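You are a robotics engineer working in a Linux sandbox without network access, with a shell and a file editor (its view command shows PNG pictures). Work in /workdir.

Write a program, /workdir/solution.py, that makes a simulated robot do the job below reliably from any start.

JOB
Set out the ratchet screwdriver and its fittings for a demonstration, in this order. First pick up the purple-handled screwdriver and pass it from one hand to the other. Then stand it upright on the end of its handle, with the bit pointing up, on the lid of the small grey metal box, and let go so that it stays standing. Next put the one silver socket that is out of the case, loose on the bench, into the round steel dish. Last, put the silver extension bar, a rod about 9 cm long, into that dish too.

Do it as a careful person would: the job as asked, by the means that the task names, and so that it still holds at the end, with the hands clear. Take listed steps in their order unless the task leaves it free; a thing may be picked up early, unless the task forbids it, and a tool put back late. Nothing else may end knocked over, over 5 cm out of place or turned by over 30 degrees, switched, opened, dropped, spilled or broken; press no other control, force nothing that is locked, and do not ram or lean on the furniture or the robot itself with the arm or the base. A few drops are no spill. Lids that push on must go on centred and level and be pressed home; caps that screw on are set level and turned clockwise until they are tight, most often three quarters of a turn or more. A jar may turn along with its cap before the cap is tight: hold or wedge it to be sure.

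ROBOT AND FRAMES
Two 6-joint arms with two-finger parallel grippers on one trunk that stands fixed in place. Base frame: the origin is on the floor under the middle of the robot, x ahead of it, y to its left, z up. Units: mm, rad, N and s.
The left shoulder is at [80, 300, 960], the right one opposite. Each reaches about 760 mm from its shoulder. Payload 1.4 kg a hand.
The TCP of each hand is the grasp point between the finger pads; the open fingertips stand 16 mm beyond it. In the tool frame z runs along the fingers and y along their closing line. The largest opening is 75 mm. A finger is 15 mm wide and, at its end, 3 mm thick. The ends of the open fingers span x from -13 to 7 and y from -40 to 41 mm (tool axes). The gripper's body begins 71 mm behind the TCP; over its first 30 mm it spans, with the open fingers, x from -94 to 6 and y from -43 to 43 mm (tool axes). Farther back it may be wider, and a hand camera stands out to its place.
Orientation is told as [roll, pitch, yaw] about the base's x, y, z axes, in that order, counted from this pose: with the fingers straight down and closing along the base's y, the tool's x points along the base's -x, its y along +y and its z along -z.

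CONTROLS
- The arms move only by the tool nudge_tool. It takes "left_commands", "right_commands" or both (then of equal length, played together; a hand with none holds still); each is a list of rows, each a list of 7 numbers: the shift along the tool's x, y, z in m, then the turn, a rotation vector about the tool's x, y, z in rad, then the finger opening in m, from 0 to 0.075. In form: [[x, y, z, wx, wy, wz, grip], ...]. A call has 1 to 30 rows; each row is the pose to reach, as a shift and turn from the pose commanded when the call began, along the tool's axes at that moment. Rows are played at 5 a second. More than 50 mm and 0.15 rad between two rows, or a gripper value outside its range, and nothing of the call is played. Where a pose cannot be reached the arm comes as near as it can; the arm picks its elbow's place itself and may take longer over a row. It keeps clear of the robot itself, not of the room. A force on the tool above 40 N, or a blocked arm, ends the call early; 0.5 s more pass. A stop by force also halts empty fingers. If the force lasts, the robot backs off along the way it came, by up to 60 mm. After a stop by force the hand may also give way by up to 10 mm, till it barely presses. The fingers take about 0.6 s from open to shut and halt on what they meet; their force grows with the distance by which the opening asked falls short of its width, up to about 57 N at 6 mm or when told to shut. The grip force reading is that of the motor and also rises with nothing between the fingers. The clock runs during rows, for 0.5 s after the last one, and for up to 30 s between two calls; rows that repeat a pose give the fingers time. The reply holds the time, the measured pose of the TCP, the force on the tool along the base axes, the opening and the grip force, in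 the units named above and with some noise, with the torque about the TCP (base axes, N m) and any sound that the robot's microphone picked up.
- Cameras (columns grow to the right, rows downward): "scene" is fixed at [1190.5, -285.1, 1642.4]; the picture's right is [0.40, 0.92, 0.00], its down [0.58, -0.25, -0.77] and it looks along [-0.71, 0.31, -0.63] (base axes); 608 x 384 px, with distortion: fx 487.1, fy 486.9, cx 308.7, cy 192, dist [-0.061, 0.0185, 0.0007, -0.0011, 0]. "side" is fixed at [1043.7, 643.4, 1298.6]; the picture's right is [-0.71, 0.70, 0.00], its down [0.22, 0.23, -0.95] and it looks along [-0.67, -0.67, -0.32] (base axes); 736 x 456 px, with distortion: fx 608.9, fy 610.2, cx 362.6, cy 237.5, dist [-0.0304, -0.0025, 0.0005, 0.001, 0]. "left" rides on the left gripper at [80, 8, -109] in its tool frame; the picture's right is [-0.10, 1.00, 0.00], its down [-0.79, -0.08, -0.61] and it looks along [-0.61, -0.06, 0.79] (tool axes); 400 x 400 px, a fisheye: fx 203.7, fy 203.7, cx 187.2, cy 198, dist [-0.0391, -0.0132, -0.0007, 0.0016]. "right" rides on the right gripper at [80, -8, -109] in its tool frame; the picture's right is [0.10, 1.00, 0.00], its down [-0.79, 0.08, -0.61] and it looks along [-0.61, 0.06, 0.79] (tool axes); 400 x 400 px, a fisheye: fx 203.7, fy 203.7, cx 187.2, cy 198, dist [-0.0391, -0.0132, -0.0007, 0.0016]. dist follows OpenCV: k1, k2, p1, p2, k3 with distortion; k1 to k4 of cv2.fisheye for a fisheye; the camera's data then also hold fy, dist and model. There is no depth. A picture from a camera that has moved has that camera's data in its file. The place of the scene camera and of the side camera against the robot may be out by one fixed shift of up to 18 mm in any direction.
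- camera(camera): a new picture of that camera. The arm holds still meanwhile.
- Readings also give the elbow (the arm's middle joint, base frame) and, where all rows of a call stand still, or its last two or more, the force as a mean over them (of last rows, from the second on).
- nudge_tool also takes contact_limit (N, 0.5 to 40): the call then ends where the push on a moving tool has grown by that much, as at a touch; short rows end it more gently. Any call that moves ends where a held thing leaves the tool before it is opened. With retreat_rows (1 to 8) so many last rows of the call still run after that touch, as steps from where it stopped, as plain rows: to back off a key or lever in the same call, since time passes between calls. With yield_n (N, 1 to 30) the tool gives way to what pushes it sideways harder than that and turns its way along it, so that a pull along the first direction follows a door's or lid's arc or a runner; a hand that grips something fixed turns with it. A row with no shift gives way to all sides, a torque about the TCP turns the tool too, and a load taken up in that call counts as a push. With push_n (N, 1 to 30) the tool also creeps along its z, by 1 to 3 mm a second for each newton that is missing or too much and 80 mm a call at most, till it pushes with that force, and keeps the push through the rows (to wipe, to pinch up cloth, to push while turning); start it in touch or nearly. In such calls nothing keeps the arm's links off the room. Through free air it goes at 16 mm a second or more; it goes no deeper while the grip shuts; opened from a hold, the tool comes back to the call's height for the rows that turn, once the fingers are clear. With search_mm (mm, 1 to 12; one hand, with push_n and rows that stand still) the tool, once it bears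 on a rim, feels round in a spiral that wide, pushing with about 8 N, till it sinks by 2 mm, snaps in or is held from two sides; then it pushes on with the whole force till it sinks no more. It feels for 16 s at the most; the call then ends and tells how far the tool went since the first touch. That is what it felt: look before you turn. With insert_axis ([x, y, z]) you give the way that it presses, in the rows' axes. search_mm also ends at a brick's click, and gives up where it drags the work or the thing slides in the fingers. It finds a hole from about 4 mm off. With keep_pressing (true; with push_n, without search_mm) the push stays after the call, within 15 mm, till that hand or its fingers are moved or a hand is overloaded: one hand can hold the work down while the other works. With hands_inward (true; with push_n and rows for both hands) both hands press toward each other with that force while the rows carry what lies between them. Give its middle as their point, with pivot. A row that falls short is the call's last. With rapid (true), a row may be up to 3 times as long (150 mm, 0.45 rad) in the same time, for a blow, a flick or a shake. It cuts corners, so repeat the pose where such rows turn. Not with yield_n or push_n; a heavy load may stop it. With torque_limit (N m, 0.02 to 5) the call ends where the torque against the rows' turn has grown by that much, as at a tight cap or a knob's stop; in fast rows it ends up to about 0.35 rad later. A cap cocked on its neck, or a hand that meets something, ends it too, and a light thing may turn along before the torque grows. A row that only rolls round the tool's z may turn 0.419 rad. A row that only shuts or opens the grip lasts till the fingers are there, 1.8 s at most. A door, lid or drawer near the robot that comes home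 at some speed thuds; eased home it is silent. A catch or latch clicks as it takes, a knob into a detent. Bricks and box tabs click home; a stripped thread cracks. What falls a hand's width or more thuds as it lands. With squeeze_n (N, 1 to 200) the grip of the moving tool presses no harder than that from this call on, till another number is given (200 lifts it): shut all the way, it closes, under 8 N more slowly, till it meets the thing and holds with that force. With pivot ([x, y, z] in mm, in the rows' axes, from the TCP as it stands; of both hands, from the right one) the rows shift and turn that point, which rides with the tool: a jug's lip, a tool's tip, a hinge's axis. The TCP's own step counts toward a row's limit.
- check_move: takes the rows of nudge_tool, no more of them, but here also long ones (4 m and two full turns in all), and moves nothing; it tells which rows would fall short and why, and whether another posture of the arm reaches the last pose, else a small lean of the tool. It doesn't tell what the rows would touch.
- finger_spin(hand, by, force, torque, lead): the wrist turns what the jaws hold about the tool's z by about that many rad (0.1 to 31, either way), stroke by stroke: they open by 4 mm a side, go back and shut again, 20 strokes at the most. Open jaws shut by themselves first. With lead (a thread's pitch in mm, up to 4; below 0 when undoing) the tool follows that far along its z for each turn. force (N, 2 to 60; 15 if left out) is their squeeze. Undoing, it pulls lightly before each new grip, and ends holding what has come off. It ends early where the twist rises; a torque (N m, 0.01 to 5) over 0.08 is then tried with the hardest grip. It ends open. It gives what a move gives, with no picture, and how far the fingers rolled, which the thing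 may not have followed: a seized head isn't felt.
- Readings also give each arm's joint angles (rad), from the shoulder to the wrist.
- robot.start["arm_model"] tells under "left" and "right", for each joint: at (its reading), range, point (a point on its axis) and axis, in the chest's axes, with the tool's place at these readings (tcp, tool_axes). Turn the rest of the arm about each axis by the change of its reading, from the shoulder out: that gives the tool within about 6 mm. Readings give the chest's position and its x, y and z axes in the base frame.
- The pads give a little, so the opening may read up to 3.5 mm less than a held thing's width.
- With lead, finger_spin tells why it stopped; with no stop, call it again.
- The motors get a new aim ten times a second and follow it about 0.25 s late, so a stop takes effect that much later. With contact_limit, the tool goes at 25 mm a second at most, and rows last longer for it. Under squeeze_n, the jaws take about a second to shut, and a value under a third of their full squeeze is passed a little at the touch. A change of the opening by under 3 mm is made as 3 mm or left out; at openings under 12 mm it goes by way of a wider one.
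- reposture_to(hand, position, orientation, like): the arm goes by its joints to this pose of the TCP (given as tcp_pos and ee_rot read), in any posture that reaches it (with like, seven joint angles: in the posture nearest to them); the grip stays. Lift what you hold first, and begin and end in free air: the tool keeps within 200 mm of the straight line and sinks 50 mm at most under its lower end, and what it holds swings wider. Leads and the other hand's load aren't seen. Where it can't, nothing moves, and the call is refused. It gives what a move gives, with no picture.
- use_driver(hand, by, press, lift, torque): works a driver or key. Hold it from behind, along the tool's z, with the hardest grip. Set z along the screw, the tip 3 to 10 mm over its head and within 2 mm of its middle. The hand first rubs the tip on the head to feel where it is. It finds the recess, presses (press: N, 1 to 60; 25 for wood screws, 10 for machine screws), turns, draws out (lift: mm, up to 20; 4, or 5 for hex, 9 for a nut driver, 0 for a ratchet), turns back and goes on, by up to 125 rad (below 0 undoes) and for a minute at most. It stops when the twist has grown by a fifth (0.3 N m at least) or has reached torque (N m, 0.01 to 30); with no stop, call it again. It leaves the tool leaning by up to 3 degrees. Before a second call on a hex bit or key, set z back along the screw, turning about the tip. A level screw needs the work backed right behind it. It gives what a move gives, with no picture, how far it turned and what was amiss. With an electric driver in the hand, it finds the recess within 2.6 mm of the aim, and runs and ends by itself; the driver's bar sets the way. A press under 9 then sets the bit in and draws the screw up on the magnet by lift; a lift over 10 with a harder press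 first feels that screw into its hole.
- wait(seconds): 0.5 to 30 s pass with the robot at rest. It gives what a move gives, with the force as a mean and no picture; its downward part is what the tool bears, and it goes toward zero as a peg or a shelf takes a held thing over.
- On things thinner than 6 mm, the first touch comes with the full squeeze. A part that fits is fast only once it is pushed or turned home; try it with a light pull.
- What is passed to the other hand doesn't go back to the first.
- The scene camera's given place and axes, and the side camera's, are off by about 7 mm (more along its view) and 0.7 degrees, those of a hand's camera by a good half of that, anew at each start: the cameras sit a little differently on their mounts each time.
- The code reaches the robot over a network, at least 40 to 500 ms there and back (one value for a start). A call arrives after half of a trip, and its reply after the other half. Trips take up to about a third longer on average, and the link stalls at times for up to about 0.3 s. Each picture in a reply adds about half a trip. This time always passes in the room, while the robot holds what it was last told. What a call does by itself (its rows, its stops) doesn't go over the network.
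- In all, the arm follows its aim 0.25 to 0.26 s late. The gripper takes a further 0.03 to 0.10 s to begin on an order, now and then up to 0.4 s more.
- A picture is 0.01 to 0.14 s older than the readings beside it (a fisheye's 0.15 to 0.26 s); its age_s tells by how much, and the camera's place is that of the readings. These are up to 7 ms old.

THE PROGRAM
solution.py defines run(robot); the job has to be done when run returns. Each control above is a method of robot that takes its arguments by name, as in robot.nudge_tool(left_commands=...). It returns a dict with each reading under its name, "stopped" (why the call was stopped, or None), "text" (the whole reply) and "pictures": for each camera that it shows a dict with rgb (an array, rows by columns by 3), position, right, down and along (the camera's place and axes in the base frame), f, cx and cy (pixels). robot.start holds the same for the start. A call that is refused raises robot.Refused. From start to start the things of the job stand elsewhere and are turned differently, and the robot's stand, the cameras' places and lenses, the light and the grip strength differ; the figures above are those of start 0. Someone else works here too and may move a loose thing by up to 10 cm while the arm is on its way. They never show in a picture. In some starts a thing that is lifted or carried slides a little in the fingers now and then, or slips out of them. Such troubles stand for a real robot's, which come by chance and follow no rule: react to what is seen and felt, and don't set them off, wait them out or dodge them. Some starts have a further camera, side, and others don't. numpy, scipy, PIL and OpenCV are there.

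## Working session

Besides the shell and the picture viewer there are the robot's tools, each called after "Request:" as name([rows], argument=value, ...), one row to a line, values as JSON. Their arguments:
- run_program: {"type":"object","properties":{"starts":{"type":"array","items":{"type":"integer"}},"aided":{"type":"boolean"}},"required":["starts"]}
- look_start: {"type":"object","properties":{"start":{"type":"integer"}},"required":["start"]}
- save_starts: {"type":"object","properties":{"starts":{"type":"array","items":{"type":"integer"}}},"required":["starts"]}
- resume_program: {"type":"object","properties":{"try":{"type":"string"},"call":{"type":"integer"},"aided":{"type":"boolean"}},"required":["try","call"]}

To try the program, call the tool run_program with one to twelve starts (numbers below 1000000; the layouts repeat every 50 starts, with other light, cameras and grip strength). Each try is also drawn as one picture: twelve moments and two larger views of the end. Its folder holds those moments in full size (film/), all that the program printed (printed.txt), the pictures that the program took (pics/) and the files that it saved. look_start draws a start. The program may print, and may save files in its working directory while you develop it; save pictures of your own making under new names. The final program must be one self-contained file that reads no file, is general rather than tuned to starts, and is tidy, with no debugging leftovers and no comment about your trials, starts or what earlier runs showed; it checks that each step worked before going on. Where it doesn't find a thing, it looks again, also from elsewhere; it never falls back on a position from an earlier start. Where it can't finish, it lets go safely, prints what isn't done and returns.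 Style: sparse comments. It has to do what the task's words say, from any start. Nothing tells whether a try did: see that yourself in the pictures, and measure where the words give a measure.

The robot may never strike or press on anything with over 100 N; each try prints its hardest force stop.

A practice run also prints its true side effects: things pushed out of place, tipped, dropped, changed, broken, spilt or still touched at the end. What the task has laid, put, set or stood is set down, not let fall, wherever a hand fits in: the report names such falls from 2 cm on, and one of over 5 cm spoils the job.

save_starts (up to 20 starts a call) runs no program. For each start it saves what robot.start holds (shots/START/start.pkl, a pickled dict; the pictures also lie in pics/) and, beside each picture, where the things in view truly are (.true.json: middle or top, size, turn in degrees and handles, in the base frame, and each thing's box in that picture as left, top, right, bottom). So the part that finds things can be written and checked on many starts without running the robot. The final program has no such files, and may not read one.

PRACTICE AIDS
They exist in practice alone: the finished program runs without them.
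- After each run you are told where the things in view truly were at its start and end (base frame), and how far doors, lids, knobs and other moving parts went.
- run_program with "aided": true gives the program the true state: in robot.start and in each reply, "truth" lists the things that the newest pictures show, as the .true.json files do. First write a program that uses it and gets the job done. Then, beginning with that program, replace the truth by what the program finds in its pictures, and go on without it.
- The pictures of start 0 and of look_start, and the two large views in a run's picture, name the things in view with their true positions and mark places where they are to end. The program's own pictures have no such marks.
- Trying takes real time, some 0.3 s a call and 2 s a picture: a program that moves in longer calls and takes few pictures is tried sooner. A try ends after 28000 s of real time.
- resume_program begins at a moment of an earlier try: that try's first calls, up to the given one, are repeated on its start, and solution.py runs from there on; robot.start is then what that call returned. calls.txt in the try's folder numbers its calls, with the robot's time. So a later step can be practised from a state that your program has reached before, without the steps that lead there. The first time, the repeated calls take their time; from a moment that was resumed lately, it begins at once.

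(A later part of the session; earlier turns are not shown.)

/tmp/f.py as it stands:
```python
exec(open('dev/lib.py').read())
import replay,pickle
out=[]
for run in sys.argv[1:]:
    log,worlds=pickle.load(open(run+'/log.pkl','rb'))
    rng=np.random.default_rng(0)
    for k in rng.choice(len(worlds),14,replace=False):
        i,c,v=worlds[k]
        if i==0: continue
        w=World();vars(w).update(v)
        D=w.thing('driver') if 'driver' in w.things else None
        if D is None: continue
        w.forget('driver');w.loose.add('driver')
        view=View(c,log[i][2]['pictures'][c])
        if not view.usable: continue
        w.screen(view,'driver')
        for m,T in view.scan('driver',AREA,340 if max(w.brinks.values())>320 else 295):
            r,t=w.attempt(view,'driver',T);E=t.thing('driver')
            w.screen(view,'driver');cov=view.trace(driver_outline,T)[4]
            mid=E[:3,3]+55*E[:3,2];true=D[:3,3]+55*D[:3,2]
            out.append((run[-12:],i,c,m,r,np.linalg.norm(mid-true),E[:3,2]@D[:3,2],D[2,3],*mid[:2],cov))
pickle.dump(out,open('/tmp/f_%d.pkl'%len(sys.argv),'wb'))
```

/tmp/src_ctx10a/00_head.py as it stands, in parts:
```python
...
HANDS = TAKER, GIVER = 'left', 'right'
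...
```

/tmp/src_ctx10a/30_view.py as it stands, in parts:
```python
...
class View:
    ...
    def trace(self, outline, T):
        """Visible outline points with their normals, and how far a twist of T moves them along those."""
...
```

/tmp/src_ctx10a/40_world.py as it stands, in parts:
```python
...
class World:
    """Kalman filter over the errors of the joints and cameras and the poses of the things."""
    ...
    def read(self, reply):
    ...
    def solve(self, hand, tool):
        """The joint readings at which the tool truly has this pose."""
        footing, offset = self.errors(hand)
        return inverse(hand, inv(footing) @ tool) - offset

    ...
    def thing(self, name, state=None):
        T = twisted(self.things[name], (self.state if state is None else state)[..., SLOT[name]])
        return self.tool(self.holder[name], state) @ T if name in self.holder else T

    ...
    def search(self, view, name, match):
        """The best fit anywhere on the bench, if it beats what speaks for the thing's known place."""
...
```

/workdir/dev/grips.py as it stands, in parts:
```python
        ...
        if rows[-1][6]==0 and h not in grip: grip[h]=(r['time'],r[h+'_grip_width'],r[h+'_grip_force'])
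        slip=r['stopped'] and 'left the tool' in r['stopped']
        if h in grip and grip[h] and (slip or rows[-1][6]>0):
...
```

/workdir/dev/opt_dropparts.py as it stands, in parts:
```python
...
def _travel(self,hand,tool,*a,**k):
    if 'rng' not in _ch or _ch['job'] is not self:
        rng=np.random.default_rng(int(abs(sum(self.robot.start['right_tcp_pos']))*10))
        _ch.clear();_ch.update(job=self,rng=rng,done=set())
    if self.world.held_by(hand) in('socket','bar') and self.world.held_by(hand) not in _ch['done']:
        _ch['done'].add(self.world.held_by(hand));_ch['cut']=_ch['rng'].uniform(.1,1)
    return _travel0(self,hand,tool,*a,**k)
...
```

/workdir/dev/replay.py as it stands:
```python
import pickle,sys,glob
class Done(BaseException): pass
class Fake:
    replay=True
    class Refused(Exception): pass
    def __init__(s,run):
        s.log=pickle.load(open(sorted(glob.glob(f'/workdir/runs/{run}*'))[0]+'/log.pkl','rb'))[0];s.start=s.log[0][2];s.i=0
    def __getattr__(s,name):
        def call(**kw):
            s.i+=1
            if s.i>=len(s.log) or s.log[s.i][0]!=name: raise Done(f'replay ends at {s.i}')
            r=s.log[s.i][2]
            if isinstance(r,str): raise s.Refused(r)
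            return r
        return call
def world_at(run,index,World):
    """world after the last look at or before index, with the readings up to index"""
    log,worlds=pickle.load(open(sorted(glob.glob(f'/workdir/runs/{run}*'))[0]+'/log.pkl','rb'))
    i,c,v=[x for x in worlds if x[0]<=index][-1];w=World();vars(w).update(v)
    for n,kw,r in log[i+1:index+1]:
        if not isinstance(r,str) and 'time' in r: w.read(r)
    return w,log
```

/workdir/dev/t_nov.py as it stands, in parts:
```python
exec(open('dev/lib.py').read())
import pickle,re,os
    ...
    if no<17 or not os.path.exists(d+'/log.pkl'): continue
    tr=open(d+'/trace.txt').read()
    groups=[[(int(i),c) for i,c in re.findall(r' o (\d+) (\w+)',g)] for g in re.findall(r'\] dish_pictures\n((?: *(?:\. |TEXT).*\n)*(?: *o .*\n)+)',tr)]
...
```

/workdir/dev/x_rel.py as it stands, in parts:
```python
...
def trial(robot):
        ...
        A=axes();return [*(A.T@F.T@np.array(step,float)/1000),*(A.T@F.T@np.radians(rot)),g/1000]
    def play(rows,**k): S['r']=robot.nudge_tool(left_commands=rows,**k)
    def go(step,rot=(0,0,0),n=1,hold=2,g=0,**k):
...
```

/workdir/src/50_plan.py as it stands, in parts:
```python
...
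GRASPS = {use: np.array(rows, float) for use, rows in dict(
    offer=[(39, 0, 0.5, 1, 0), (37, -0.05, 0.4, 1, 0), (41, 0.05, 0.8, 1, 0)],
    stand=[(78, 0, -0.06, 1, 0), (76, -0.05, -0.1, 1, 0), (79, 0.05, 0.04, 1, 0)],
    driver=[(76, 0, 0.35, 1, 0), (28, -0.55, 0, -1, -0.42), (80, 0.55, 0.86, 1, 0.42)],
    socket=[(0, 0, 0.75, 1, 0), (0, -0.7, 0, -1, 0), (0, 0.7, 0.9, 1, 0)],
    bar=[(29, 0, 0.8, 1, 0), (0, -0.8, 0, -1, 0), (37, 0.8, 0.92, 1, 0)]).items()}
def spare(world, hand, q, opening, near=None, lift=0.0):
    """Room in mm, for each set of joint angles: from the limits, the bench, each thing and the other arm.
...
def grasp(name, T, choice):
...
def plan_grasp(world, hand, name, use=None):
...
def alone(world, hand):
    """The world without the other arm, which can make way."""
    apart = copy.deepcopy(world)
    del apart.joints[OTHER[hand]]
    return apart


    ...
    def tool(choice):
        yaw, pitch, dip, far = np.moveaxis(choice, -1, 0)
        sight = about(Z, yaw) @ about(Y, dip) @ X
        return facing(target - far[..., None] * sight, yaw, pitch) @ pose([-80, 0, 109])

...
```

Request:
run_program(starts=[254,255,256,257,258,259,260,261], aided=true)

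```text
start 254: the program ran to its end; ended at 536 s after 251 calls; force stops 0; side effects: extension was dropped, not set down; extension bar was let fall 20 cm into its place; picture: runs/045_start254/film.png
truly, at the start (base frame, mm): ratchet screwdriver middle [452.0, -300.0, 916.0], turned -90.0 degrees; box cover plate middle [480.0, 200.0, 941.0], turned -90.0 degrees; thirteen millimetre socket middle [475.0, -76.0, 912.0], turned 133.0 degrees; steel parts dish middle [768.0, 136.0, 921.0], turned -175.0 degrees; extension bar middle [624.0, -19.0, 906.0], turned -90.0 degrees; front cover screw middle [452.0, 248.0, 941.0], turned -90.0 degrees; die-cast box middle [480.0, 200.0, 920.0], turned -90.0 degrees; ratchet collar middle [513.0, -300.0, 917.0], turned to -0.0 degrees (shut -24.0, open 24.0); back cover screw middle [508.0, 152.0, 941.0], turned -90.0 degrees; magnetic bit holder middle [560.0, -300.0, 919.0], turned to -0.0 degrees (shut 0.0, open 360.0); cross-head bit middle [606.0, -300.0, 920.0], turned -90.0 degrees
truly, at the end (base frame, mm): ratchet screwdriver middle [471.0, 173.0, 997.0], turned -11.0 degrees; box cover plate middle [480.0, 200.0, 941.0], turned -90.0 degrees; thirteen millimetre socket middle [759.0, 171.0, 926.0], turned 78.0 degrees; steel parts dish middle [768.0, 136.0, 921.0], turned -176.0 degrees; extension bar middle [760.0, 134.0, 920.0], turned -82.0 degrees; magnetic bit holder middle [471.0, 173.0, 1105.0], turned to -0.0 degrees (shut 0.0, open 360.0); front cover screw middle [452.0, 248.0, 941.0], turned -90.0 degrees; ratchet collar middle [471.0, 173.0, 1057.0], turned to -0.0 degrees (shut -24.0, open 24.0); cross-head bit middle [471.0, 173.0, 1151.0], turned -11.0 degrees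; die-cast box middle [480.0, 200.0, 920.0], turned -90.0 degrees; back cover screw middle [508.0, 152.0, 941.0], turned -90.0 degrees
truly, parts that move: ratchet collar turns from -24 (shut) to 24 (open) degrees: -0 at the start, -0 to -0 on the way, -0 at the end; magnetic bit holder turns from 0 (shut) to 360 (open) degrees: -0 at the start, -0 to -0 on the way, -0 at the end; clear bit cover turns from 0 (shut) to 200 (open) degrees: 200 at the start, 200 to 200 on the way, 200 at the end; purple case lid turns from 0 (shut) to 191 (open) degrees: 190.6 at the start, 190.6 to 190.6 on the way, 190.6 at the end
Trouble: the socket is seen to lie elsewhere.
Trouble CHAOS drop 0.11 left [ 561.  -55. 1080.]
Trouble: the socket has left the left hand.
Trouble CHAOS drop 0.48 left [ 705.  250. 1254.]
Trouble: the bar has left the left hand.
calls 252 t 530.9

start 255: the program ran to its end; ended at 594 s after 301 calls; force stops 0; side effects: socket was dropped, not set down; thirteen millimetre socket was let fall 22 cm into its place; picture: runs/045_start255/film.png
truly, at the start (base frame, mm): ratchet screwdriver middle [452.0, -300.0, 916.0], turned -90.0 degrees; box cover plate middle [480.0, 200.0, 941.0], turned -90.0 degrees; thirteen millimetre socket middle [532.0, -43.0, 912.0], turned -90.0 degrees; steel parts dish middle [732.0, 224.0, 921.0], turned -93.0 degrees; extension bar middle [624.0, -19.0, 906.0], turned -90.0 degrees; front cover screw middle [452.0, 248.0, 941.0], turned -90.0 degrees; die-cast box middle [480.0, 200.0, 920.0], turned -90.0 degrees; ratchet collar middle [513.0, -300.0, 917.0], turned to -0.0 degrees (shut -24.0, open 24.0); back cover screw middle [508.0, 152.0, 941.0], turned -90.0 degrees; magnetic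 bit holder middle [560.0, -300.0, 919.0], turned to -0.0 degrees (shut 0.0, open 360.0); cross-head bit middle [606.0, -300.0, 920.0], turned -90.0 degrees
truly, at the end (base frame, mm): ratchet screwdriver middle [481.0, 199.0, 997.0], turned -7.0 degrees; box cover plate middle [480.0, 200.0, 941.0], turned -90.0 degrees; thirteen millimetre socket middle [743.0, 68.0, 909.0], turned -119.0 degrees; steel parts dish middle [732.0, 224.0, 921.0], turned -93.0 degrees; extension bar middle [624.0, -19.0, 906.0], turned -90.0 degrees; magnetic bit holder middle [481.0, 199.0, 1105.0], turned to -0.0 degrees (shut 0.0, open 360.0); ratchet collar middle [481.0, 199.0, 1057.0], turned to -0.0 degrees (shut -24.0, open 24.0); front cover screw middle [452.0, 248.0, 941.0], turned -90.0 degrees; cross-head bit middle [481.0, 199.0, 1151.0], turned -7.0 degrees; die-cast box middle [480.0, 200.0, 920.0], turned -90.0 degrees; back cover screw middle [508.0, 152.0, 941.0], turned -90.0 degrees
truly, parts that move: ratchet collar turns from -24 (shut) to 24 (open) degrees: -0 at the start, -0 to -0 on the way, -0 at the end; magnetic bit holder turns from 0 (shut) to 360 (open) degrees: -0 at the start, -0 to -0 on the way, -0 at the end; clear bit cover turns from 0 (shut) to 200 (open) degrees: 200 at the start, 200 to 200 on the way, 200 at the end; purple case lid turns from 0 (shut) to 191 (open) degrees: 190.6 at the start, 190.6 to 190.6 on the way, 190.6 at the end
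Trouble CHAOS drop 0.53 left [ 685.  192. 1176.]
Trouble: the socket has left the left hand.
Trouble: neither hand can get at the socket.
Trouble: neither hand can get at the socket.
Trouble: neither hand can get at the socket.
Trouble: neither hand can get at the socket.
Trouble: neither hand can get at the socket.
Trouble: neither hand can get at the socket.
Trouble: neither hand can get at the socket.
Trouble: neither hand can get at the socket.
Trouble: neither hand can get at the socket.
Trouble: neither hand can get at the socket.
Trouble: neither hand can get at the socket.
Not done: putting the socket in the dish; putting the extension bar in the dish; leaving the screwdriver standin
calls 302 t 593.6

start 256: the program ran to its end; ended at 494 s after 269 calls; force stops 0; side effects: socket was dropped, not set down; thirteen millimetre socket was let fall 32 cm into its place; picture: runs/045_start256/film.png
truly, at the start (base frame, mm): ratchet screwdriver middle [452.0, -400.0, 916.0], turned -90.0 degrees; box cover plate middle [480.0, 100.0, 941.0], turned -90.0 degrees; thirteen millimetre socket middle [455.0, -51.0, 912.0], turned 137.0 degrees; steel parts dish middle [768.0, 105.0, 921.0], turned -83.0 degrees; extension bar middle [624.0, -119.0, 906.0], turned -90.0 degrees; front cover screw middle [452.0, 148.0, 941.0], turned -90.0 degrees; ratchet collar middle [513.0, -400.0, 917.0], turned to -0.0 degrees (shut -24.0, open 24.0); die-cast box middle [480.0, 100.0, 920.0], turned -90.0 degrees; magnetic bit holder middle [560.0, -400.0, 919.0], turned to -0.0 degrees (shut 0.0, open 360.0); back cover screw middle [508.0, 52.0, 941.0], turned -90.0 degrees; cross-head bit middle [606.0, -400.0, 920.0], turned -90.0 degrees
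truly, at the end (base frame, mm): ratchet screwdriver middle [482.0, 100.0, 997.0], turned -1.0 degrees; box cover plate middle [480.0, 100.0, 941.0], turned -90.0 degrees; thirteen millimetre socket middle [643.0, 130.0, 909.0], turned 141.0 degrees; steel parts dish middle [768.0, 105.0, 921.0], turned -83.0 degrees; extension bar middle [624.0, -119.0, 906.0], turned -90.0 degrees; front cover screw middle [452.0, 148.0, 941.0], turned -90.0 degrees; magnetic bit holder middle [482.0, 100.0, 1105.0], turned to -0.0 degrees (shut 0.0, open 360.0); ratchet collar middle [482.0, 100.0, 1057.0], turned to 0.0 degrees (shut -24.0, open 24.0); cross-head bit middle [482.0, 100.0, 1151.0], turned -1.0 degrees; die-cast box middle [480.0, 100.0, 920.0], turned -90.0 degrees; back cover screw middle [508.0, 52.0, 941.0], turned -90.0 degrees
truly, parts that move: ratchet collar turns from -24 (shut) to 24 (open) degrees: -0 at the start, -0 to -0 on the way, 0 at the end; magnetic bit holder turns from 0 (shut) to 360 (open) degrees: -0 at the start, -0 to -0 on the way, -0 at the end; clear bit cover turns from 0 (shut) to 200 (open) degrees: 200 at the start, 200 to 200 on the way, 200 at the end; purple case lid turns from 0 (shut) to 191 (open) degrees: 190.6 at the start, 190.6 to 190.6 on the way, 190.6 at the end
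Trouble CHAOS drop 0.89 left [ 687.  110. 1224.]
Trouble: the socket has left the left hand.
Trouble: neither hand can get at the socket.
Trouble: neither hand can get at the socket.
Trouble: neither hand can get at the socket.
Trouble: neither hand can get at the socket.
Trouble: the socket is seen to lie elsewhere.
Trouble: neither hand can get at the socket.
Trouble: neither hand can get at the socket.
Trouble: neither hand can get at the socket.
Trouble: neither hand can get at the socket.
Trouble: neither hand can get at the socket.
Trouble: neither hand can get at the socket.
Not done: putting the socket in the dish; putting the extension bar in the dish; leaving the screwdriver standi
calls 270 t 493.8

start 257: the program ran to its end; ended at 1899 s after 787 calls; force stops 0; side effects: extension on the floor; picture: runs/045_start257/film.png
truly, at the start (base frame, mm): ratchet screwdriver middle [452.0, -300.0, 916.0], turned -90.0 degrees; box cover plate middle [480.0, 200.0, 941.0], turned -90.0 degrees; thirteen millimetre socket middle [548.0, 124.0, 912.0], turned -107.0 degrees; steel parts dish middle [672.0, 282.0, 921.0], turned -122.0 degrees; extension bar middle [624.0, -19.0, 906.0], turned -90.0 degrees; front cover screw middle [452.0, 248.0, 941.0], turned -90.0 degrees; die-cast box middle [480.0, 200.0, 920.0], turned -90.0 degrees; ratchet collar middle [513.0, -300.0, 917.0], turned to -0.0 degrees (shut -24.0, open 24.0); back cover screw middle [508.0, 152.0, 941.0], turned -90.0 degrees; magnetic bit holder middle [560.0, -300.0, 919.0], turned to -0.0 degrees (shut 0.0, open 360.0); cross-head bit middle [606.0, -300.0, 920.0], turned -90.0 degrees
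truly, at the end (base frame, mm): ratchet screwdriver middle [481.0, 200.0, 997.0], turned -14.0 degrees; box cover plate middle [480.0, 200.0, 941.0], turned -90.0 degrees; thirteen millimetre socket middle [692.0, 317.0, 926.0], turned -118.0 degrees; steel parts dish middle [672.0, 282.0, 921.0], turned -122.0 degrees; magnetic bit holder middle [481.0, 200.0, 1105.0], turned to -0.0 degrees (shut 0.0, open 360.0); ratchet collar middle [481.0, 200.0, 1057.0], turned to -0.0 degrees (shut -24.0, open 24.0); front cover screw middle [452.0, 248.0, 941.0], turned -90.0 degrees; cross-head bit middle [481.0, 200.0, 1151.0], turned -14.0 degrees; die-cast box middle [480.0, 200.0, 920.0], turned -90.0 degrees; back cover screw middle [508.0, 152.0, 941.0], turned -90.0 degrees
truly, parts that move: ratchet collar turns from -24 (shut) to 24 (open) degrees: -0 at the start, -0 to -0 on the way, -0 at the end; magnetic bit holder turns from 0 (shut) to 360 (open) degrees: -0 at the start, -0 to -0 on the way, -0 at the end; clear bit cover turns from 0 (shut) to 200 (open) degrees: 200 at the start, 200 to 200 on the way, 200 at the end; purple case lid turns from 0 (shut) to 191 (open) degrees: 190.6 at the start, 190.6 to 190.6 on the way, 190.6 at the end
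Trouble CHAOS drop 0.13 left [ 613.  132. 1048.]
Trouble: the socket has left the left hand.
Trouble CHAOS drop 0.56 left [ 717.  281. 1181.]
Trouble: the bar has left the left hand.
Trouble: the bar is not to be found.
Trouble: the bar is not to be found.
Trouble: the bar is not to be found.
Trouble: the bar is not to be found.
Trouble: the bar is not to be found.
Trouble: the bar is not to be found.
Trouble: the bar is not to be found.
Trouble: the bar is not to be found.
Trouble: the bar is not seen where it was.
Trouble: the bar is not seen where it was.
Trouble: the right hand has missed the bar.
Not done: putting the extension bar in the dish; leaving the screwdriver standing with the 
calls 788 t 1899.2

start 258: the program ran to its end; ended at 450 s after 259 calls; force stops 0; side effects: none; picture: runs/045_start258/film.png
truly, at the start (base frame, mm): ratchet screwdriver middle [452.0, -400.0, 916.0], turned -90.0 degrees; box cover plate middle [480.0, 100.0, 941.0], turned -90.0 degrees; thirteen millimetre socket middle [549.0, 25.0, 912.0], turned 140.0 degrees; steel parts dish middle [707.0, 78.0, 921.0], turned -92.0 degrees; extension bar middle [624.0, -119.0, 906.0], turned -90.0 degrees; front cover screw middle [452.0, 148.0, 941.0], turned -90.0 degrees; ratchet collar middle [513.0, -400.0, 917.0], turned to -0.0 degrees (shut -24.0, open 24.0); die-cast box middle [480.0, 100.0, 920.0], turned -90.0 degrees; magnetic bit holder middle [560.0, -400.0, 919.0], turned to -0.0 degrees (shut 0.0, open 360.0); back cover screw middle [508.0, 52.0, 941.0], turned -90.0 degrees; cross-head bit middle [606.0, -400.0, 920.0], turned -90.0 degrees
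truly, at the end (base frame, mm): ratchet screwdriver middle [481.0, 99.0, 997.0], turned -1.0 degrees; box cover plate middle [480.0, 100.0, 941.0], turned -90.0 degrees; thirteen millimetre socket middle [702.0, 107.0, 923.0], turned 62.0 degrees; steel parts dish middle [707.0, 78.0, 921.0], turned -93.0 degrees; extension bar middle [719.0, 77.0, 920.0], turned -76.0 degrees; front cover screw middle [452.0, 148.0, 941.0], turned -90.0 degrees; magnetic bit holder middle [481.0, 99.0, 1105.0], turned to -0.0 degrees (shut 0.0, open 360.0); ratchet collar middle [481.0, 99.0, 1057.0], turned to 0.0 degrees (shut -24.0, open 24.0); cross-head bit middle [481.0, 99.0, 1151.0], turned -1.0 degrees; die-cast box middle [480.0, 100.0, 920.0], turned -90.0 degrees; back cover screw middle [508.0, 52.0, 941.0], turned -90.0 degrees
truly, parts that move: ratchet collar turns from -24 (shut) to 24 (open) degrees: -0 at the start, -0 to -0 on the way, 0 at the end; magnetic bit holder turns from 0 (shut) to 360 (open) degrees: -0 at the start, -0 to -0 on the way, -0 at the end; clear bit cover turns from 0 (shut) to 200 (open) degrees: 200 at the start, 200 to 200 on the way, 200 at the end; purple case lid turns from 0 (shut) to 191 (open) degrees: 190.6 at the start, 190.6 to 190.6 on the way, 190.6 at the end
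Trouble CHAOS drop 0.79 right [527. -11. 993.]
Trouble: the socket has left the right hand.
Trouble CHAOS drop 0.33 right [548. -79. 994.]
Trouble: the bar has left the right hand.
calls 260 t 447.5

start 259: the program ran to its end; ended at 400 s after 249 calls; force stops 0; side effects: none; picture: runs/045_start259/film.png
truly, at the start (base frame, mm): ratchet screwdriver middle [452.0, -400.0, 916.0], turned -90.0 degrees; box cover plate middle [480.0, 100.0, 941.0], turned -90.0 degrees; thirteen millimetre socket middle [378.0, -76.0, 912.0], turned -41.0 degrees; steel parts dish middle [625.0, 143.0, 921.0], turned 93.0 degrees; extension bar middle [624.0, -119.0, 906.0], turned -90.0 degrees; front cover screw middle [452.0, 148.0, 941.0], turned -90.0 degrees; ratchet collar middle [513.0, -400.0, 917.0], turned to -0.0 degrees (shut -24.0, open 24.0); die-cast box middle [480.0, 100.0, 920.0], turned -90.0 degrees; magnetic bit holder middle [560.0, -400.0, 919.0], turned to -0.0 degrees (shut 0.0, open 360.0); back cover screw middle [508.0, 52.0, 941.0], turned -90.0 degrees; cross-head bit middle [606.0, -400.0, 920.0], turned -90.0 degrees
truly, at the end (base frame, mm): ratchet screwdriver middle [481.0, 97.0, 997.0], turned 118.0 degrees; box cover plate middle [480.0, 100.0, 941.0], turned -90.0 degrees; thirteen millimetre socket middle [625.0, 167.0, 923.0], turned 19.0 degrees; steel parts dish middle [625.0, 143.0, 921.0], turned 93.0 degrees; extension bar middle [633.0, 133.0, 920.0], turned 76.0 degrees; front cover screw middle [452.0, 148.0, 941.0], turned -90.0 degrees; magnetic bit holder middle [481.0, 97.0, 1105.0], turned to -0.0 degrees (shut 0.0, open 360.0); ratchet collar middle [481.0, 97.0, 1057.0], turned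 to 0.0 degrees (shut -24.0, open 24.0); cross-head bit middle [481.0, 97.0, 1151.0], turned 118.0 degrees; die-cast box middle [480.0, 100.0, 920.0], turned -90.0 degrees; back cover screw middle [508.0, 52.0, 941.0], turned -90.0 degrees
truly, parts that move: ratchet collar turns from -24 (shut) to 24 (open) degrees: -0 at the start, -0 to -0 on the way, 0 at the end; magnetic bit holder turns from 0 (shut) to 360 (open) degrees: -0 at the start, -0 to -0 on the way, -0 at the end; clear bit cover turns from 0 (shut) to 200 (open) degrees: 200 at the start, 200 to 200 on the way, 200 at the end; purple case lid turns from 0 (shut) to 191 (open) degrees: 190.6 at the start, 190.6 to 190.6 on the way, 190.6 at the end
Trouble: the driver has left the right hand.
Trouble CHAOS drop 0.89 left [ 614.  201. 1002.]
Trouble: the socket has left the left hand.
Trouble CHAOS drop 0.47 right [548. -95. 992.]
Trouble: the bar has left the right hand.
calls 250 t 398.0

start 260: the program ran to its end; ended at 860 s after 477 calls; force stops 0; side effects: socket was dropped, not set down; thirteen millimetre socket was let fall 22 cm into its place; picture: runs/045_start260/film.png
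truly, at the start (base frame, mm): ratchet screwdriver middle [452.0, -250.0, 916.0], turned -90.0 degrees; box cover plate middle [480.0, 250.0, 941.0], turned -90.0 degrees; thirteen millimetre socket middle [446.0, 54.0, 912.0], turned -19.0 degrees; steel parts dish middle [673.0, 283.0, 921.0], turned 126.0 degrees; extension bar middle [624.0, 31.0, 906.0], turned -90.0 degrees; die-cast box middle [480.0, 250.0, 920.0], turned -90.0 degrees; ratchet collar middle [513.0, -250.0, 917.0], turned to -0.0 degrees (shut -24.0, open 24.0); back cover screw middle [508.0, 202.0, 941.0], turned -90.0 degrees; magnetic bit holder middle [560.0, -250.0, 919.0], turned to -0.0 degrees (shut 0.0, open 360.0); cross-head bit middle [606.0, -250.0, 920.0], turned -90.0 degrees
truly, at the end (base frame, mm): ratchet screwdriver middle [481.0, 249.0, 997.0], turned -2.0 degrees; box cover plate middle [480.0, 250.0, 941.0], turned -90.0 degrees; thirteen millimetre socket middle [636.0, 209.0, 912.0], turned -86.0 degrees; steel parts dish middle [673.0, 283.0, 921.0], turned 126.0 degrees; extension bar middle [624.0, 31.0, 906.0], turned -90.0 degrees; magnetic bit holder middle [481.0, 249.0, 1105.0], turned to 0.0 degrees (shut 0.0, open 360.0); ratchet collar middle [481.0, 249.0, 1057.0], turned to 0.0 degrees (shut -24.0, open 24.0); cross-head bit middle [481.0, 249.0, 1151.0], turned -2.0 degrees; die-cast box middle [480.0, 250.0, 920.0], turned -90.0 degrees; back cover screw middle [508.0, 202.0, 941.0], turned -90.0 degrees
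truly, parts that move: ratchet collar turns from -24 (shut) to 24 (open) degrees: -0 at the start, -0 to -0 on the way, 0 at the end; magnetic bit holder turns from 0 (shut) to 360 (open) degrees: -0 at the start, -0 to -0 on the way, 0 at the end; clear bit cover turns from 0 (shut) to 200 (open) degrees: 200 at the start, 200 to 200 on the way, 200 at the end; purple case lid turns from 0 (shut) to 191 (open) degrees: 190.6 at the start, 190.6 to 190.6 on the way, 190.6 at the end; gauge spindle turns from 0 (shut) to 122 (open) degrees: 0 at the start, 0 to 0 on the way, 0 at the end
Trouble CHAOS drop 0.83 left [ 647.  277. 1142.]
Trouble: the socket has left the left hand.
Trouble: neither hand can get at the socket.
Trouble: neither hand can get at the socket.
Trouble: neither hand can get at the socket.
Trouble: neither hand can get at the socket.
Trouble: neither hand can get at the socket.
Trouble: neither hand can get at the socket.
Trouble: the socket is not to be found.
Trouble: neither hand can get at the socket.
Trouble: neither hand can get at the socket.
Trouble: the socket is not to be found.
Trouble: neither hand can get at the socket.
Not done: putting the socket in the dish; putting the extension bar in the dish; leaving the screwdriver standing with the
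calls 478 t 860.0

start 261: the program ran to its end; ended at 447 s after 257 calls; force stops 0; side effects: none; picture: runs/045_start261/film.png
truly, at the start (base frame, mm): ratchet screwdriver middle [452.0, -350.0, 916.0], turned -90.0 degrees; box cover plate middle [480.0, 150.0, 941.0], turned -90.0 degrees; thirteen millimetre socket middle [436.0, -73.0, 912.0], turned 46.0 degrees; steel parts dish middle [761.0, 108.0, 921.0], turned 27.0 degrees; extension bar middle [624.0, -69.0, 906.0], turned -90.0 degrees; front cover screw middle [452.0, 198.0, 941.0], turned -90.0 degrees; die-cast box middle [480.0, 150.0, 920.0], turned -90.0 degrees; ratchet collar middle [513.0, -350.0, 917.0], turned to -0.0 degrees (shut -24.0, open 24.0); back cover screw middle [508.0, 102.0, 941.0], turned -90.0 degrees; magnetic bit holder middle [560.0, -350.0, 919.0], turned to -0.0 degrees (shut 0.0, open 360.0); cross-head bit middle [606.0, -350.0, 920.0], turned -90.0 degrees
truly, at the end (base frame, mm): ratchet screwdriver middle [481.0, 149.0, 997.0], turned -5.0 degrees; box cover plate middle [480.0, 150.0, 941.0], turned -90.0 degrees; thirteen millimetre socket middle [749.0, 140.0, 923.0], turned 50.0 degrees; steel parts dish middle [761.0, 108.0, 921.0], turned 27.0 degrees; extension bar middle [759.0, 118.0, 920.0], turned 116.0 degrees; magnetic bit holder middle [481.0, 149.0, 1105.0], turned to -0.0 degrees (shut 0.0, open 360.0); ratchet collar middle [481.0, 149.0, 1057.0], turned to 0.0 degrees (shut -24.0, open 24.0); cross-head bit middle [481.0, 149.0, 1151.0], turned -5.0 degrees; die-cast box middle [480.0, 150.0, 920.0], turned -90.0 degrees
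truly, parts that move: ratchet collar turns from -24 (shut) to 24 (open) degrees: -0 at the start, -0 to -0 on the way, 0 at the end; magnetic bit holder turns from 0 (shut) to 360 (open) degrees: -0 at the start, -0 to -0 on the way, -0 at the end; clear bit cover turns from 0 (shut) to 200 (open) degrees: 200 at the start, 200 to 200 on the way, 200 at the end; purple case lid turns from 0 (shut) to 191 (open) degrees: 190.6 at the start, 190.6 to 190.6 on the way, 190.6 at the end
Trouble CHAOS drop 0.13 left [ 520.  -79. 1103.]
Trouble: the socket has left the left hand.
Trouble: the socket is seen to lie elsewhere.
Trouble CHAOS drop 0.16 left [ 599.   -7. 1097.]
Trouble: the bar has left the left hand.
calls 258 t 445.2
```

```bash
cd /workdir && cat > /tmp/g.py <<'E'
exec(open('dev/lib.py').read())
import replay,pickle
for run in ('045_start255','045_start256','045_start260'):
    log,worlds=pickle.load(open(f'/workdir/runs/{run}/log.pkl','rb'))
    i,c,v=[x for x in worlds if 'socket' in x[2]['things']][-1]
    w=World();vars(w).update(v)
    print(run,{n:w.thing(n)[:3,3].round().tolist() for n in w.things},w.thing('socket')[:3,2])
    for S in (.7,1.57):
        GRASPS['socket'][1:,1]=-S,S
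        for h in HANDS:
            a=alone(w,h);c,val=plan_grasp(a,h,'socket');tool=grasp('socket',w.thing('socket'),c)
            print('  ',S,h,c,round(val),spare(a,h,a.solve(h,tool[None]),40,'socket').round())
E
OMP_NUM_THREADS=1 python3 /tmp/g.py
cat > /tmp/h.py <<'E'
exec(open('dev/lib.py').read())
import pickle,re
for f in sorted(glob.glob('/workdir/runs/0[23]*/trace.txt')):
    t=open(f).read()
    if 'CHAOS' in t or not re.search('(socket|bar) has left',t): continue
    log,_=pickle.load(open(f.replace('trace.txt','log.pkl'),'rb'))
    for n,kw,r in log:
        if not isinstance(r,str) and r.get('stopped') and 'left the tool' in r['stopped']:
            h='left' if 'left_commands' in kw else 'right';print(f[14:26],h,np.round(r[h+'_tcp_pos']),re.findall('the (\w+) has left',t))
E
OMP_NUM_THREADS=1 python3 /tmp/h.py
```

```text
045_start255 {'box': [482.0, 202.0, 899.0], 'dish': [735.0, 228.0, 900.0], 'bar': [627.0, -16.0, 906.0], 'driver': [482.0, 202.0, 944.0], 'socket': [746.0, 71.0, 909.0]} [ 0.91 -0.42  0.  ]
   0.7 left [0.   0.1  0.9  0.78 0.  ] 2817 [[-90. -15.  15.  24.  72. -38.  23.]]
   0.7 right [0.  0.7 0.9 1.  0. ] 4809 [[-189.  -41.  122.  165.    8.  142.  141.]]
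   1.57 left [0.   0.1  0.9  0.66 0.  ] 2817 [[-90. -15.  15.  24.  72. -38.  23.]]
   1.57 right [0.   0.91 0.9  0.31 0.  ] 4705 [[-183.  -39.  121.  162.   -3.  159.  137.]]
045_start256 {'box': [479.0, 101.0, 900.0], 'dish': [767.0, 107.0, 901.0], 'driver': [481.0, 101.0, 944.0], 'bar': [620.0, -116.0, 906.0], 'socket': [642.0, 132.0, 909.0]} [ 0.69  0.72 -0.  ]
   0.7 left [ 0.   -0.48  0.75  0.28  0.  ] 529 [[ 38.   5. -24.  33. -35. 180.   5.]]
   0.7 right [ 0.   -0.15  0.9   0.88  0.  ] 2712 [[-84. -14.  -6.  61.  -2. 120.  17.]]
   1.57 left [ 0.   -1.27  0.75  0.64  0.  ] 52 [[ 81.   5.   5.  38.  20. 214.   4.]]
   1.57 right [ 0.   -0.15  0.9   1.    0.  ] 2712 [[-84. -14.  -6.  61.  -2. 120.  17.]]
045_start260 {'box': [483.0, 252.0, 900.0], 'dish': [678.0, 285.0, 901.0], 'bar': [627.0, 32.0, 905.0], 'driver': [483.0, 250.0, 944.0], 'socket': [639.0, 210.0, 913.0]} [ 0. -0.  1.]
   0.7 left [0.   0.49 0.85 1.   0.  ] 158 [[75. 10. 20. -4. 97.  1.  9.]]
   0.7 right [0.   0.71 0.95 1.   0.  ] 3848 [[-142.  -29.   26.  101.   50.   54.   85.]]
   1.57 left [0.   0.49 0.85 1.   0.  ] 158 [[75. 10. 20. -4. 97.  1.  9.]]
   1.57 right [0.   0.71 0.95 1.   0.  ] 3848 [[-142.  -29.   26.  101.   50.   54.   85.]]
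023_start128 left [576.  38. 952.] ['bar']
023_start158 left [536. -82. 953.] ['bar']
023_start163 left [ 685.  111. 1168.] ['bar']
026_start170 left [ 584.  139. 1180.] ['bar']
037_start201 right [ 475. -122.  989.] ['driver', 'bar']
037_start201 left [532.  -9. 952.] ['driver', 'bar']
038_start207 left [ 668.  250. 1100.] ['socket']
038_start209 right [ 514. -128.  970.] ['bar']
038_start211 left [552. -62. 963.] ['bar']
039_start217 left [543. -94. 970.] ['bar']/tmp/h.py:9: SyntaxWarning: invalid escape sequence '\w'
  h='left' if 'left_commands' in kw else 'right';print(f[14:26],h,np.round(r[h+'_tcp_pos']),re.findall('the (\w+) has left',t))
```

```bash
cd /workdir && ls && wc -l src/*.py && cat dev/build.sh && awk 'length>120 {print FILENAME": "FNR}' src/*.py
```

```text
dev
pics
runs
shots
solution.py
src
start0
   85 src/00_head.py
   75 src/10_arm.py
  129 src/20_shapes.py
  239 src/30_view.py
  257 src/40_world.py
  354 src/50_plan.py
  130 src/60_rig.py
  439 src/70_job.py
 1708 total
#!/bin/bash
cd /workdir
if [ "$1" = final ]; then cat src/*.py > solution.py; else cat src/*.py dev/debug.py > solution.py; for f in "$@"; do cat dev/opt_$f.py >> solution.py; done; fi
python3 -c "import ast;ast.parse(open('/workdir/solution.py').read())" && wc -l solution.py
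```

```bash
cd /workdir && cat src/00_head.py src/10_arm.py src/20_shapes.py
```

```text
"""Pass the screwdriver between the hands, stand it on the box, and put the socket and the bar in the dish."""
import copy

import cv2
import numpy as np
from scipy.spatial.distance import cdist
from scipy.spatial.transform import Rotation

X, Y, Z = np.eye(3)
inv = np.linalg.inv
BENCH, LID, DISH_FLOOR, DISH_RIM = 900.0, 943.0, 913.0, 942.0
HANDS = TAKER, GIVER = 'left', 'right'
OTHER, SIDE = dict(left='right', right='left'), dict(left=1, right=-1)


class Trouble(Exception):
    pass


# ---------------------------------------------------------------- geometry

def turn(vector):
    vector = np.asarray(vector, float)
    return Rotation.from_rotvec(vector.reshape(-1, 3)).as_matrix().reshape(vector.shape + (3,))


def about(axis, angle):
    return turn(np.asarray(angle, float)[..., None] * axis)


def pose(place, axes=np.eye(3)):
    place = np.asarray(place, float)
    T = np.zeros(np.broadcast_shapes(place.shape[:-1], axes.shape[:-2]) + (4, 4))
    T[..., :3, :3], T[..., :3, 3], T[..., 3, 3] = axes, place, 1
    return T


def apply(T, points):
    return points @ np.swapaxes(T[..., :3, :3], -1, -2) + T[..., None, :3, 3]


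def shifted(T, step):
    return pose(T[..., :3, 3] + step, T[..., :3, :3])


def twisted(T, twist):
    return pose(T[..., :3, 3] + twist[..., :3], turn(twist[..., 3:]) @ T[..., :3, :3])


def twist_to(A, B):
    return np.r_[B[:3, 3] - A[:3, 3], Rotation.from_matrix(B[:3, :3] @ A[:3, :3].T).as_rotvec()]


def unit(v):
    return v / np.maximum(np.linalg.norm(v, axis=-1, keepdims=True), 1e-9)


def skew(v):
    return np.cross(np.eye(3), v)


def aligning(a, b):
    axis = np.cross(a, b)
    return turn(unit(axis) * np.arctan2(np.linalg.norm(axis), a @ b))


def squared(axis, toward):
    """Axes with z along axis and x as near to toward as can be."""
    y = unit(np.cross(axis, toward))
    return np.stack([np.cross(y, axis), y, axis], -1)


def grid(*ranges):
    return [g.ravel().astype(float) for g in np.meshgrid(*ranges, indexing='ij')]


def lying(x, y, z, yaw, slope=0.0):
    """Pose of a round thing whose own z runs along the bench."""
    return pose(np.stack(np.broadcast_arrays(x, y, z), -1), about(Z, yaw) @ about(Y, np.pi / 2 - slope))


def doubt(shift, degrees):
    return np.diag(np.r_[shift * np.ones(3), np.radians(degrees) * np.ones(3)] ** 2)


# ---------------------------------------------------------------- arms

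BASES = dict(left=np.array([60, 300, 960.0]), right=np.array([60, -300, 960.0]))
UPPER, FORE, WRIST, STRAIGHT = 264.0, 252.3, 73.8, 0.24
TCP = np.array([44, 0, 166.5])
LOWEST = np.array([-2.0, -1.2, 0.53, -1.47, -1.47, -1.98])
HIGHEST = np.array([2.0, 1.9, 2.6, 1.47, 1.47, 1.98])
# The arm's weight bends its joints: a fixed part, and a part for each mm of lever of the hand's centre of mass.
DROOP, SOFTNESS = np.radians([0, 0.31, 0, 0, 0, 0]), np.radians([0, 0.9, 0.3, 1.6, 9.8, 11.5]) / 1000
HEFT = np.array([-30, 0, -110.0])
WIDE = 75.0


def links(hand, q):
    """Frames of the upper arm, the forearm, the wrist and the tool."""
    yaw, shoulder, elbow, pitch, swing, roll = np.moveaxis(q, -1, 0)
    base = about(Z, yaw)
    upper = pose(BASES[hand] + 20 * base[..., 0], base @ about(Y, shoulder))
    fore = upper @ pose(UPPER * Z, about(Y, elbow - STRAIGHT))
    wrist = fore @ pose(FORE * Z, about(Y, pitch + STRAIGHT))
    return upper, fore, wrist, wrist @ pose(WRIST * Z, about(X, swing) @ about(Z, roll)) @ pose(TCP)


def forward(hand, q):
    return links(hand, q)[3]


def inverse(hand, T):
    """Joint angles for a tool pose; beyond reach the elbow comes out past straight."""
    x, y, z = np.moveaxis(T[..., :3, 3] - T[..., :3, :3] @ TCP - BASES[hand], -1, 0)
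    yaw = np.arctan2(y, x)
    M = about(Z, -yaw) @ T[..., :3, :3]
    dip = np.arctan2(M[..., 0, 2], M[..., 2, 2]) % (2 * np.pi)
    out, up = np.hypot(x, y) - 20 - WRIST * np.sin(dip), z - WRIST * np.cos(dip)
    cos = (out ** 2 + up ** 2 - UPPER ** 2 - FORE ** 2) / (2 * UPPER * FORE)
    bend = np.arccos(np.clip(cos, -1, 1)) - np.maximum(cos - 1, 0)
    shoulder = np.arctan2(out, up) - np.arctan2(FORE * np.sin(bend), UPPER + FORE * np.cos(bend))
    return np.stack([yaw, shoulder, bend + STRAIGHT, dip - shoulder - bend - STRAIGHT,
                     -np.arcsin(np.clip(M[..., 1, 2], -1, 1)), np.arctan2(M[..., 1, 0], M[..., 1, 1])], -1)


def rates(hand, q, point=np.zeros(3)):
    """The twist of a point of the tool for a turn of each joint."""
    T = forward(hand, q + 1e-4 * np.eye(7, 6)) @ pose(point)
    return np.array([twist_to(T[6], nudged) for nudged in T[:6]]) / 1e-4


def bearing(hand, point):
    return np.arctan2(point[1] - BASES[hand][1], point[0] - BASES[hand][0])


def facing(place, yaw, pitch, roll=0.0):
    """Tool pose with the fingers raised by pitch from straight down, toward the bearing yaw."""
    return pose(place, about(Z, yaw) @ about(Y, np.pi - np.asarray(pitch)) @ about(Z, roll))


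def finger_balls(side, opening):
    z = np.array([14.5, 10, 5, -1, -8, -16, -25, -35, -46, -58])
    r = np.interp(-z, [-15, 11, 26, 58], [1.5, 3.5, 6.5, 12])
    back = np.interp(-z, [-16, -9, 24, 40, 58], [-7, -13, -35, -48, -92])
    return np.vstack([np.c_[x, side * (opening / 2 + r), z, r] for x in np.linspace(7 - r, back + r, 3)])


def arm_parts(opening):
    """The arm as convex groups of balls (x, y, z, radius), each with the link that carries it."""
    parts = [(3, finger_balls(-1, opening)), (3, finger_balls(1, opening)),
             (3, [(x, y, -76, 14) for x in (-8, -44, -82) for y in (-30, 0, 30)]),
             (3, [(-44, 0, z, 31) for z in (-105, -135, -165)] + [(-80, 0, -100, 16)]),
             (3, [(x, 0, -120, 8) for x in (0, 25, 55)] + [(87, y, -116, 16) for y in (-8, 8)]),
             (2, [(0, 0, 0, 40), (0, 0, 37, 40), (-60, 0, WRIST, 46)]),
             (1, [(-55 * (1 - t), 0, FORE * t, 38) for t in np.linspace(0.2, 0.9, 6)]),
             (0, [(0, 0, UPPER * t, 38) for t in np.linspace(0.1, 0.85, 5)] + [(0, 0, UPPER, 48)])]
    return [(link, np.array(balls, float)) for link, balls in parts]


# ---------------------------------------------------------------- shapes

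BOX = np.array([60, 40, (LID - BENCH) / 2])
# Round things as cylinders along their own z: from, to, radius.
SECTIONS = dict(driver=[(0, 8, 13), (8, 121.5, 17), (121.5, 220, 5)], socket=[(-12.5, 12.5, 9)],
                bar=[(-44.5, 0, 6), (0, 44.5, 4.6)], dish=[(0, DISH_RIM - BENCH, 76)])
HANDLE = [(9, 14.8), (15, 15.7), (25, 16.4), (38, 16.7), (55, 16.2), (70, 14.7), (85, 13.6), (95, 14.4), (103, 16.5)]
FINGER = np.array([(7.7, 22.9, -53.4), (7.4, 18.6, -40.4), (7.2, 12.9, -26.4), (6.9, 7, -11.4), (6.6, 4.9, 1.6),
                   (6.4, 2.7, 15), (6.3, 0.6, 16.5), (3.6, 0, 16.6), (-4.9, 0, 16.2), (-11.4, 0, 9.2),
                   (-19.7, 0, -0.9), (-26.1, 0, -11.1), (-34.2, 0, -24.2), (-44.7, 0, -39.4)])


def skin(name):
    """Points on a thing's surface, in convex groups."""
    if name == 'box':
        return [np.stack(grid((-1, 1), (-1, 1), (0, 2)), 1) * BOX]
    groups = []
    for low, high, radius in SECTIONS[name]:
        angle, height = grid(np.arange(8) * np.pi / 4, np.linspace(low, high, 2 + int((high - low) / 30)))
        groups.append(np.c_[radius * np.cos(angle), radius * np.sin(angle), height])
    return groups


def distance(name, T, points):
    x, y, z = np.moveaxis((points - T[:3, 3]) @ T[:3, :3], -1, 0)

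    def outside(*excess):
        return np.sqrt(sum(np.maximum(e, 0) ** 2 for e in excess)) + np.minimum(np.max(excess, 0), 0)

    if name == 'box':
        return outside(np.abs(x) - BOX[0], np.abs(y) - BOX[1], z - 2 * BOX[2])
    rho = np.hypot(x, y)
    if name == 'dish':
        floor, rim = DISH_FLOOR - BENCH, DISH_RIM - BENCH - 1
        up = np.clip(z, 0, rim)
        wall = np.hypot(rho - np.interp(up, [floor, rim], [66, 74]), z - up) - 2
        return np.minimum(wall, outside(rho - 66, z - floor))
    return np.min([outside(rho - r, np.maximum(low - z, z - high)) for low, high, r in SECTIONS[name]], 0)


# An outline is rows of: point, tangent, direction into the thing, colour expected there.
STRIPED, METAL, PURPLE, DARK, ANY = range(5)


def edge_rows(points, tangent, inward, colour):
    return np.hstack(np.broadcast_arrays(points, tangent, inward) + (np.full((len(points), 1), colour),))


def flanks(eye, profile, colour, step):
    """Both sides of the silhouette of a turned part, given as (height, radius) pairs."""
    heights, radii = np.array(profile, float).T
    s = np.arange(heights[0], heights[-1] + 0.01, step)
    r = np.interp(s, heights, radii)
    slope = np.gradient(r, s)
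    cos = (r + slope * (eye[2] - s)) / np.hypot(*eye[:2])
    s, r, slope, cos = (v[np.abs(cos) < 0.9] for v in (s, r, slope, cos))
    rows = []
    for side in (-1, 1):
        angle = np.arctan2(eye[1], eye[0]) + side * np.arccos(cos)
        out = np.c_[np.cos(angle), np.sin(angle), 0 * s]
        rows.append(edge_rows(out * r[:, None] + s[:, None] * Z, out * slope[:, None] + Z, -out, colour))
    return np.vstack(rows)


def ring(eye, height, radius, colour, count, arc=np.pi, far=False, inward=None):
    angle = np.arctan2(eye[1], eye[0]) + np.pi * far + arc * np.linspace(-1, 1, count, endpoint=arc < np.pi)
    out = np.c_[np.cos(angle), np.sin(angle), 0 * angle]
    return edge_rows(out * radius + height * Z, np.cross(Z, out), -out if inward is None else inward, colour)


def rod_end(eye, height, radius, count):
    side = np.sign(height)
    return ring(eye, height, radius, METAL, count, 1.1, side * (eye[2] - height) > 0, -side * Z)


def driver_outline(eye):
    rows = np.vstack([
        flanks(eye, HANDLE, STRIPED, 3), flanks(eye, [(111, 17), (119, 17)], ANY, 4),
        flanks(eye, [(130, 3.7), (178, 3.7)], ANY, 4), flanks(eye, [(184, 5), (205, 5)], ANY, 3),
        ring(eye, 7.5, 14.5, PURPLE, 13, 1.0, inward=Z), ring(eye, 107.3, 16.8, PURPLE, 13, 1.0, inward=-Z)])
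    for height, radius in (*HANDLE, (107, 16.5), (121, 17)):
        way = (height - rows[:, 2:3]) / (eye[2] - rows[:, 2:3])
        crossing = np.linalg.norm(rows[:, :2] + way * (eye[:2] - rows[:, :2]), axis=1)
        rows = rows[(way[:, 0] < 0.01) | (way[:, 0] > 1) | (crossing > radius - 0.3)]
    return rows


def socket_outline(eye):
    rows = [flanks(eye, [(-10, 8.8), (10, 8.8)], METAL, 2), rod_end(eye, -11.8, 8.8, 11), rod_end(eye, 11.8, 8.8, 11)]
    if abs(unit(eye)[2]) > 0.35:
        rows.append(ring(eye, 12.5 * np.sign(eye[2]), 6.9, ANY, 14))
    return np.vstack(rows)


def bar_outline(eye):
    return np.vstack([flanks(eye, [(-40, 5.6), (-4, 5.6)], METAL, 3), flanks(eye, [(3, 4.2), (39, 4.0)], METAL, 3),
                      rod_end(eye, -42.6, 5.6, 8), rod_end(eye, 42.6, 4.0, 8)])


def dish_outline(eye):
    return np.vstack([ring(eye, 41.8, 74.3, METAL, 64), ring(eye, 14.5, 62.3, ANY, 14, 0.9, True)])


def box_outline(eye):
    middle, rows = BOX[2] * Z, []
    for along, u, v in ((0, 1, 2), (1, 0, 2), (2, 0, 1)):
        for su, sv in ((-1, -1), (-1, 1), (1, -1), (1, 1)):
            faces = sum(s * (eye - middle)[k] > BOX[k] for k, s in ((u, su), (v, sv)))
            if faces == 1 or (faces == 2 and along < 2):
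                out = su * np.eye(3)[u] + sv * np.eye(3)[v]
                run = np.arange(7 - BOX[along], BOX[along] - 6, 5)[:, None] * np.eye(3)[along]
                corner = middle + out * (BOX - (0.6 if along == 2 else 0))
                rows.append(edge_rows(corner + run, np.eye(3)[along], -out, METAL if faces == 1 else ANY))
    return np.vstack(rows)


def fingers_outline(eye):
    rows = []
    for side in (-1, 1):
        corners = (FINGER + WIDE / 2 * Y) * [1, side, 1]
        for a, b in zip(corners, corners[1:]):
            points = a + np.array([[1], [3], [5]]) / 6 * (b - a)
            rows.append(edge_rows(points, unit(b - a), [0, side * 42, -15] - (a + b) / 2, DARK))
    return np.vstack(rows)


OUTLINES = dict(box=box_outline, dish=dish_outline, driver=driver_outline, bar=bar_outline, socket=socket_outline)
```

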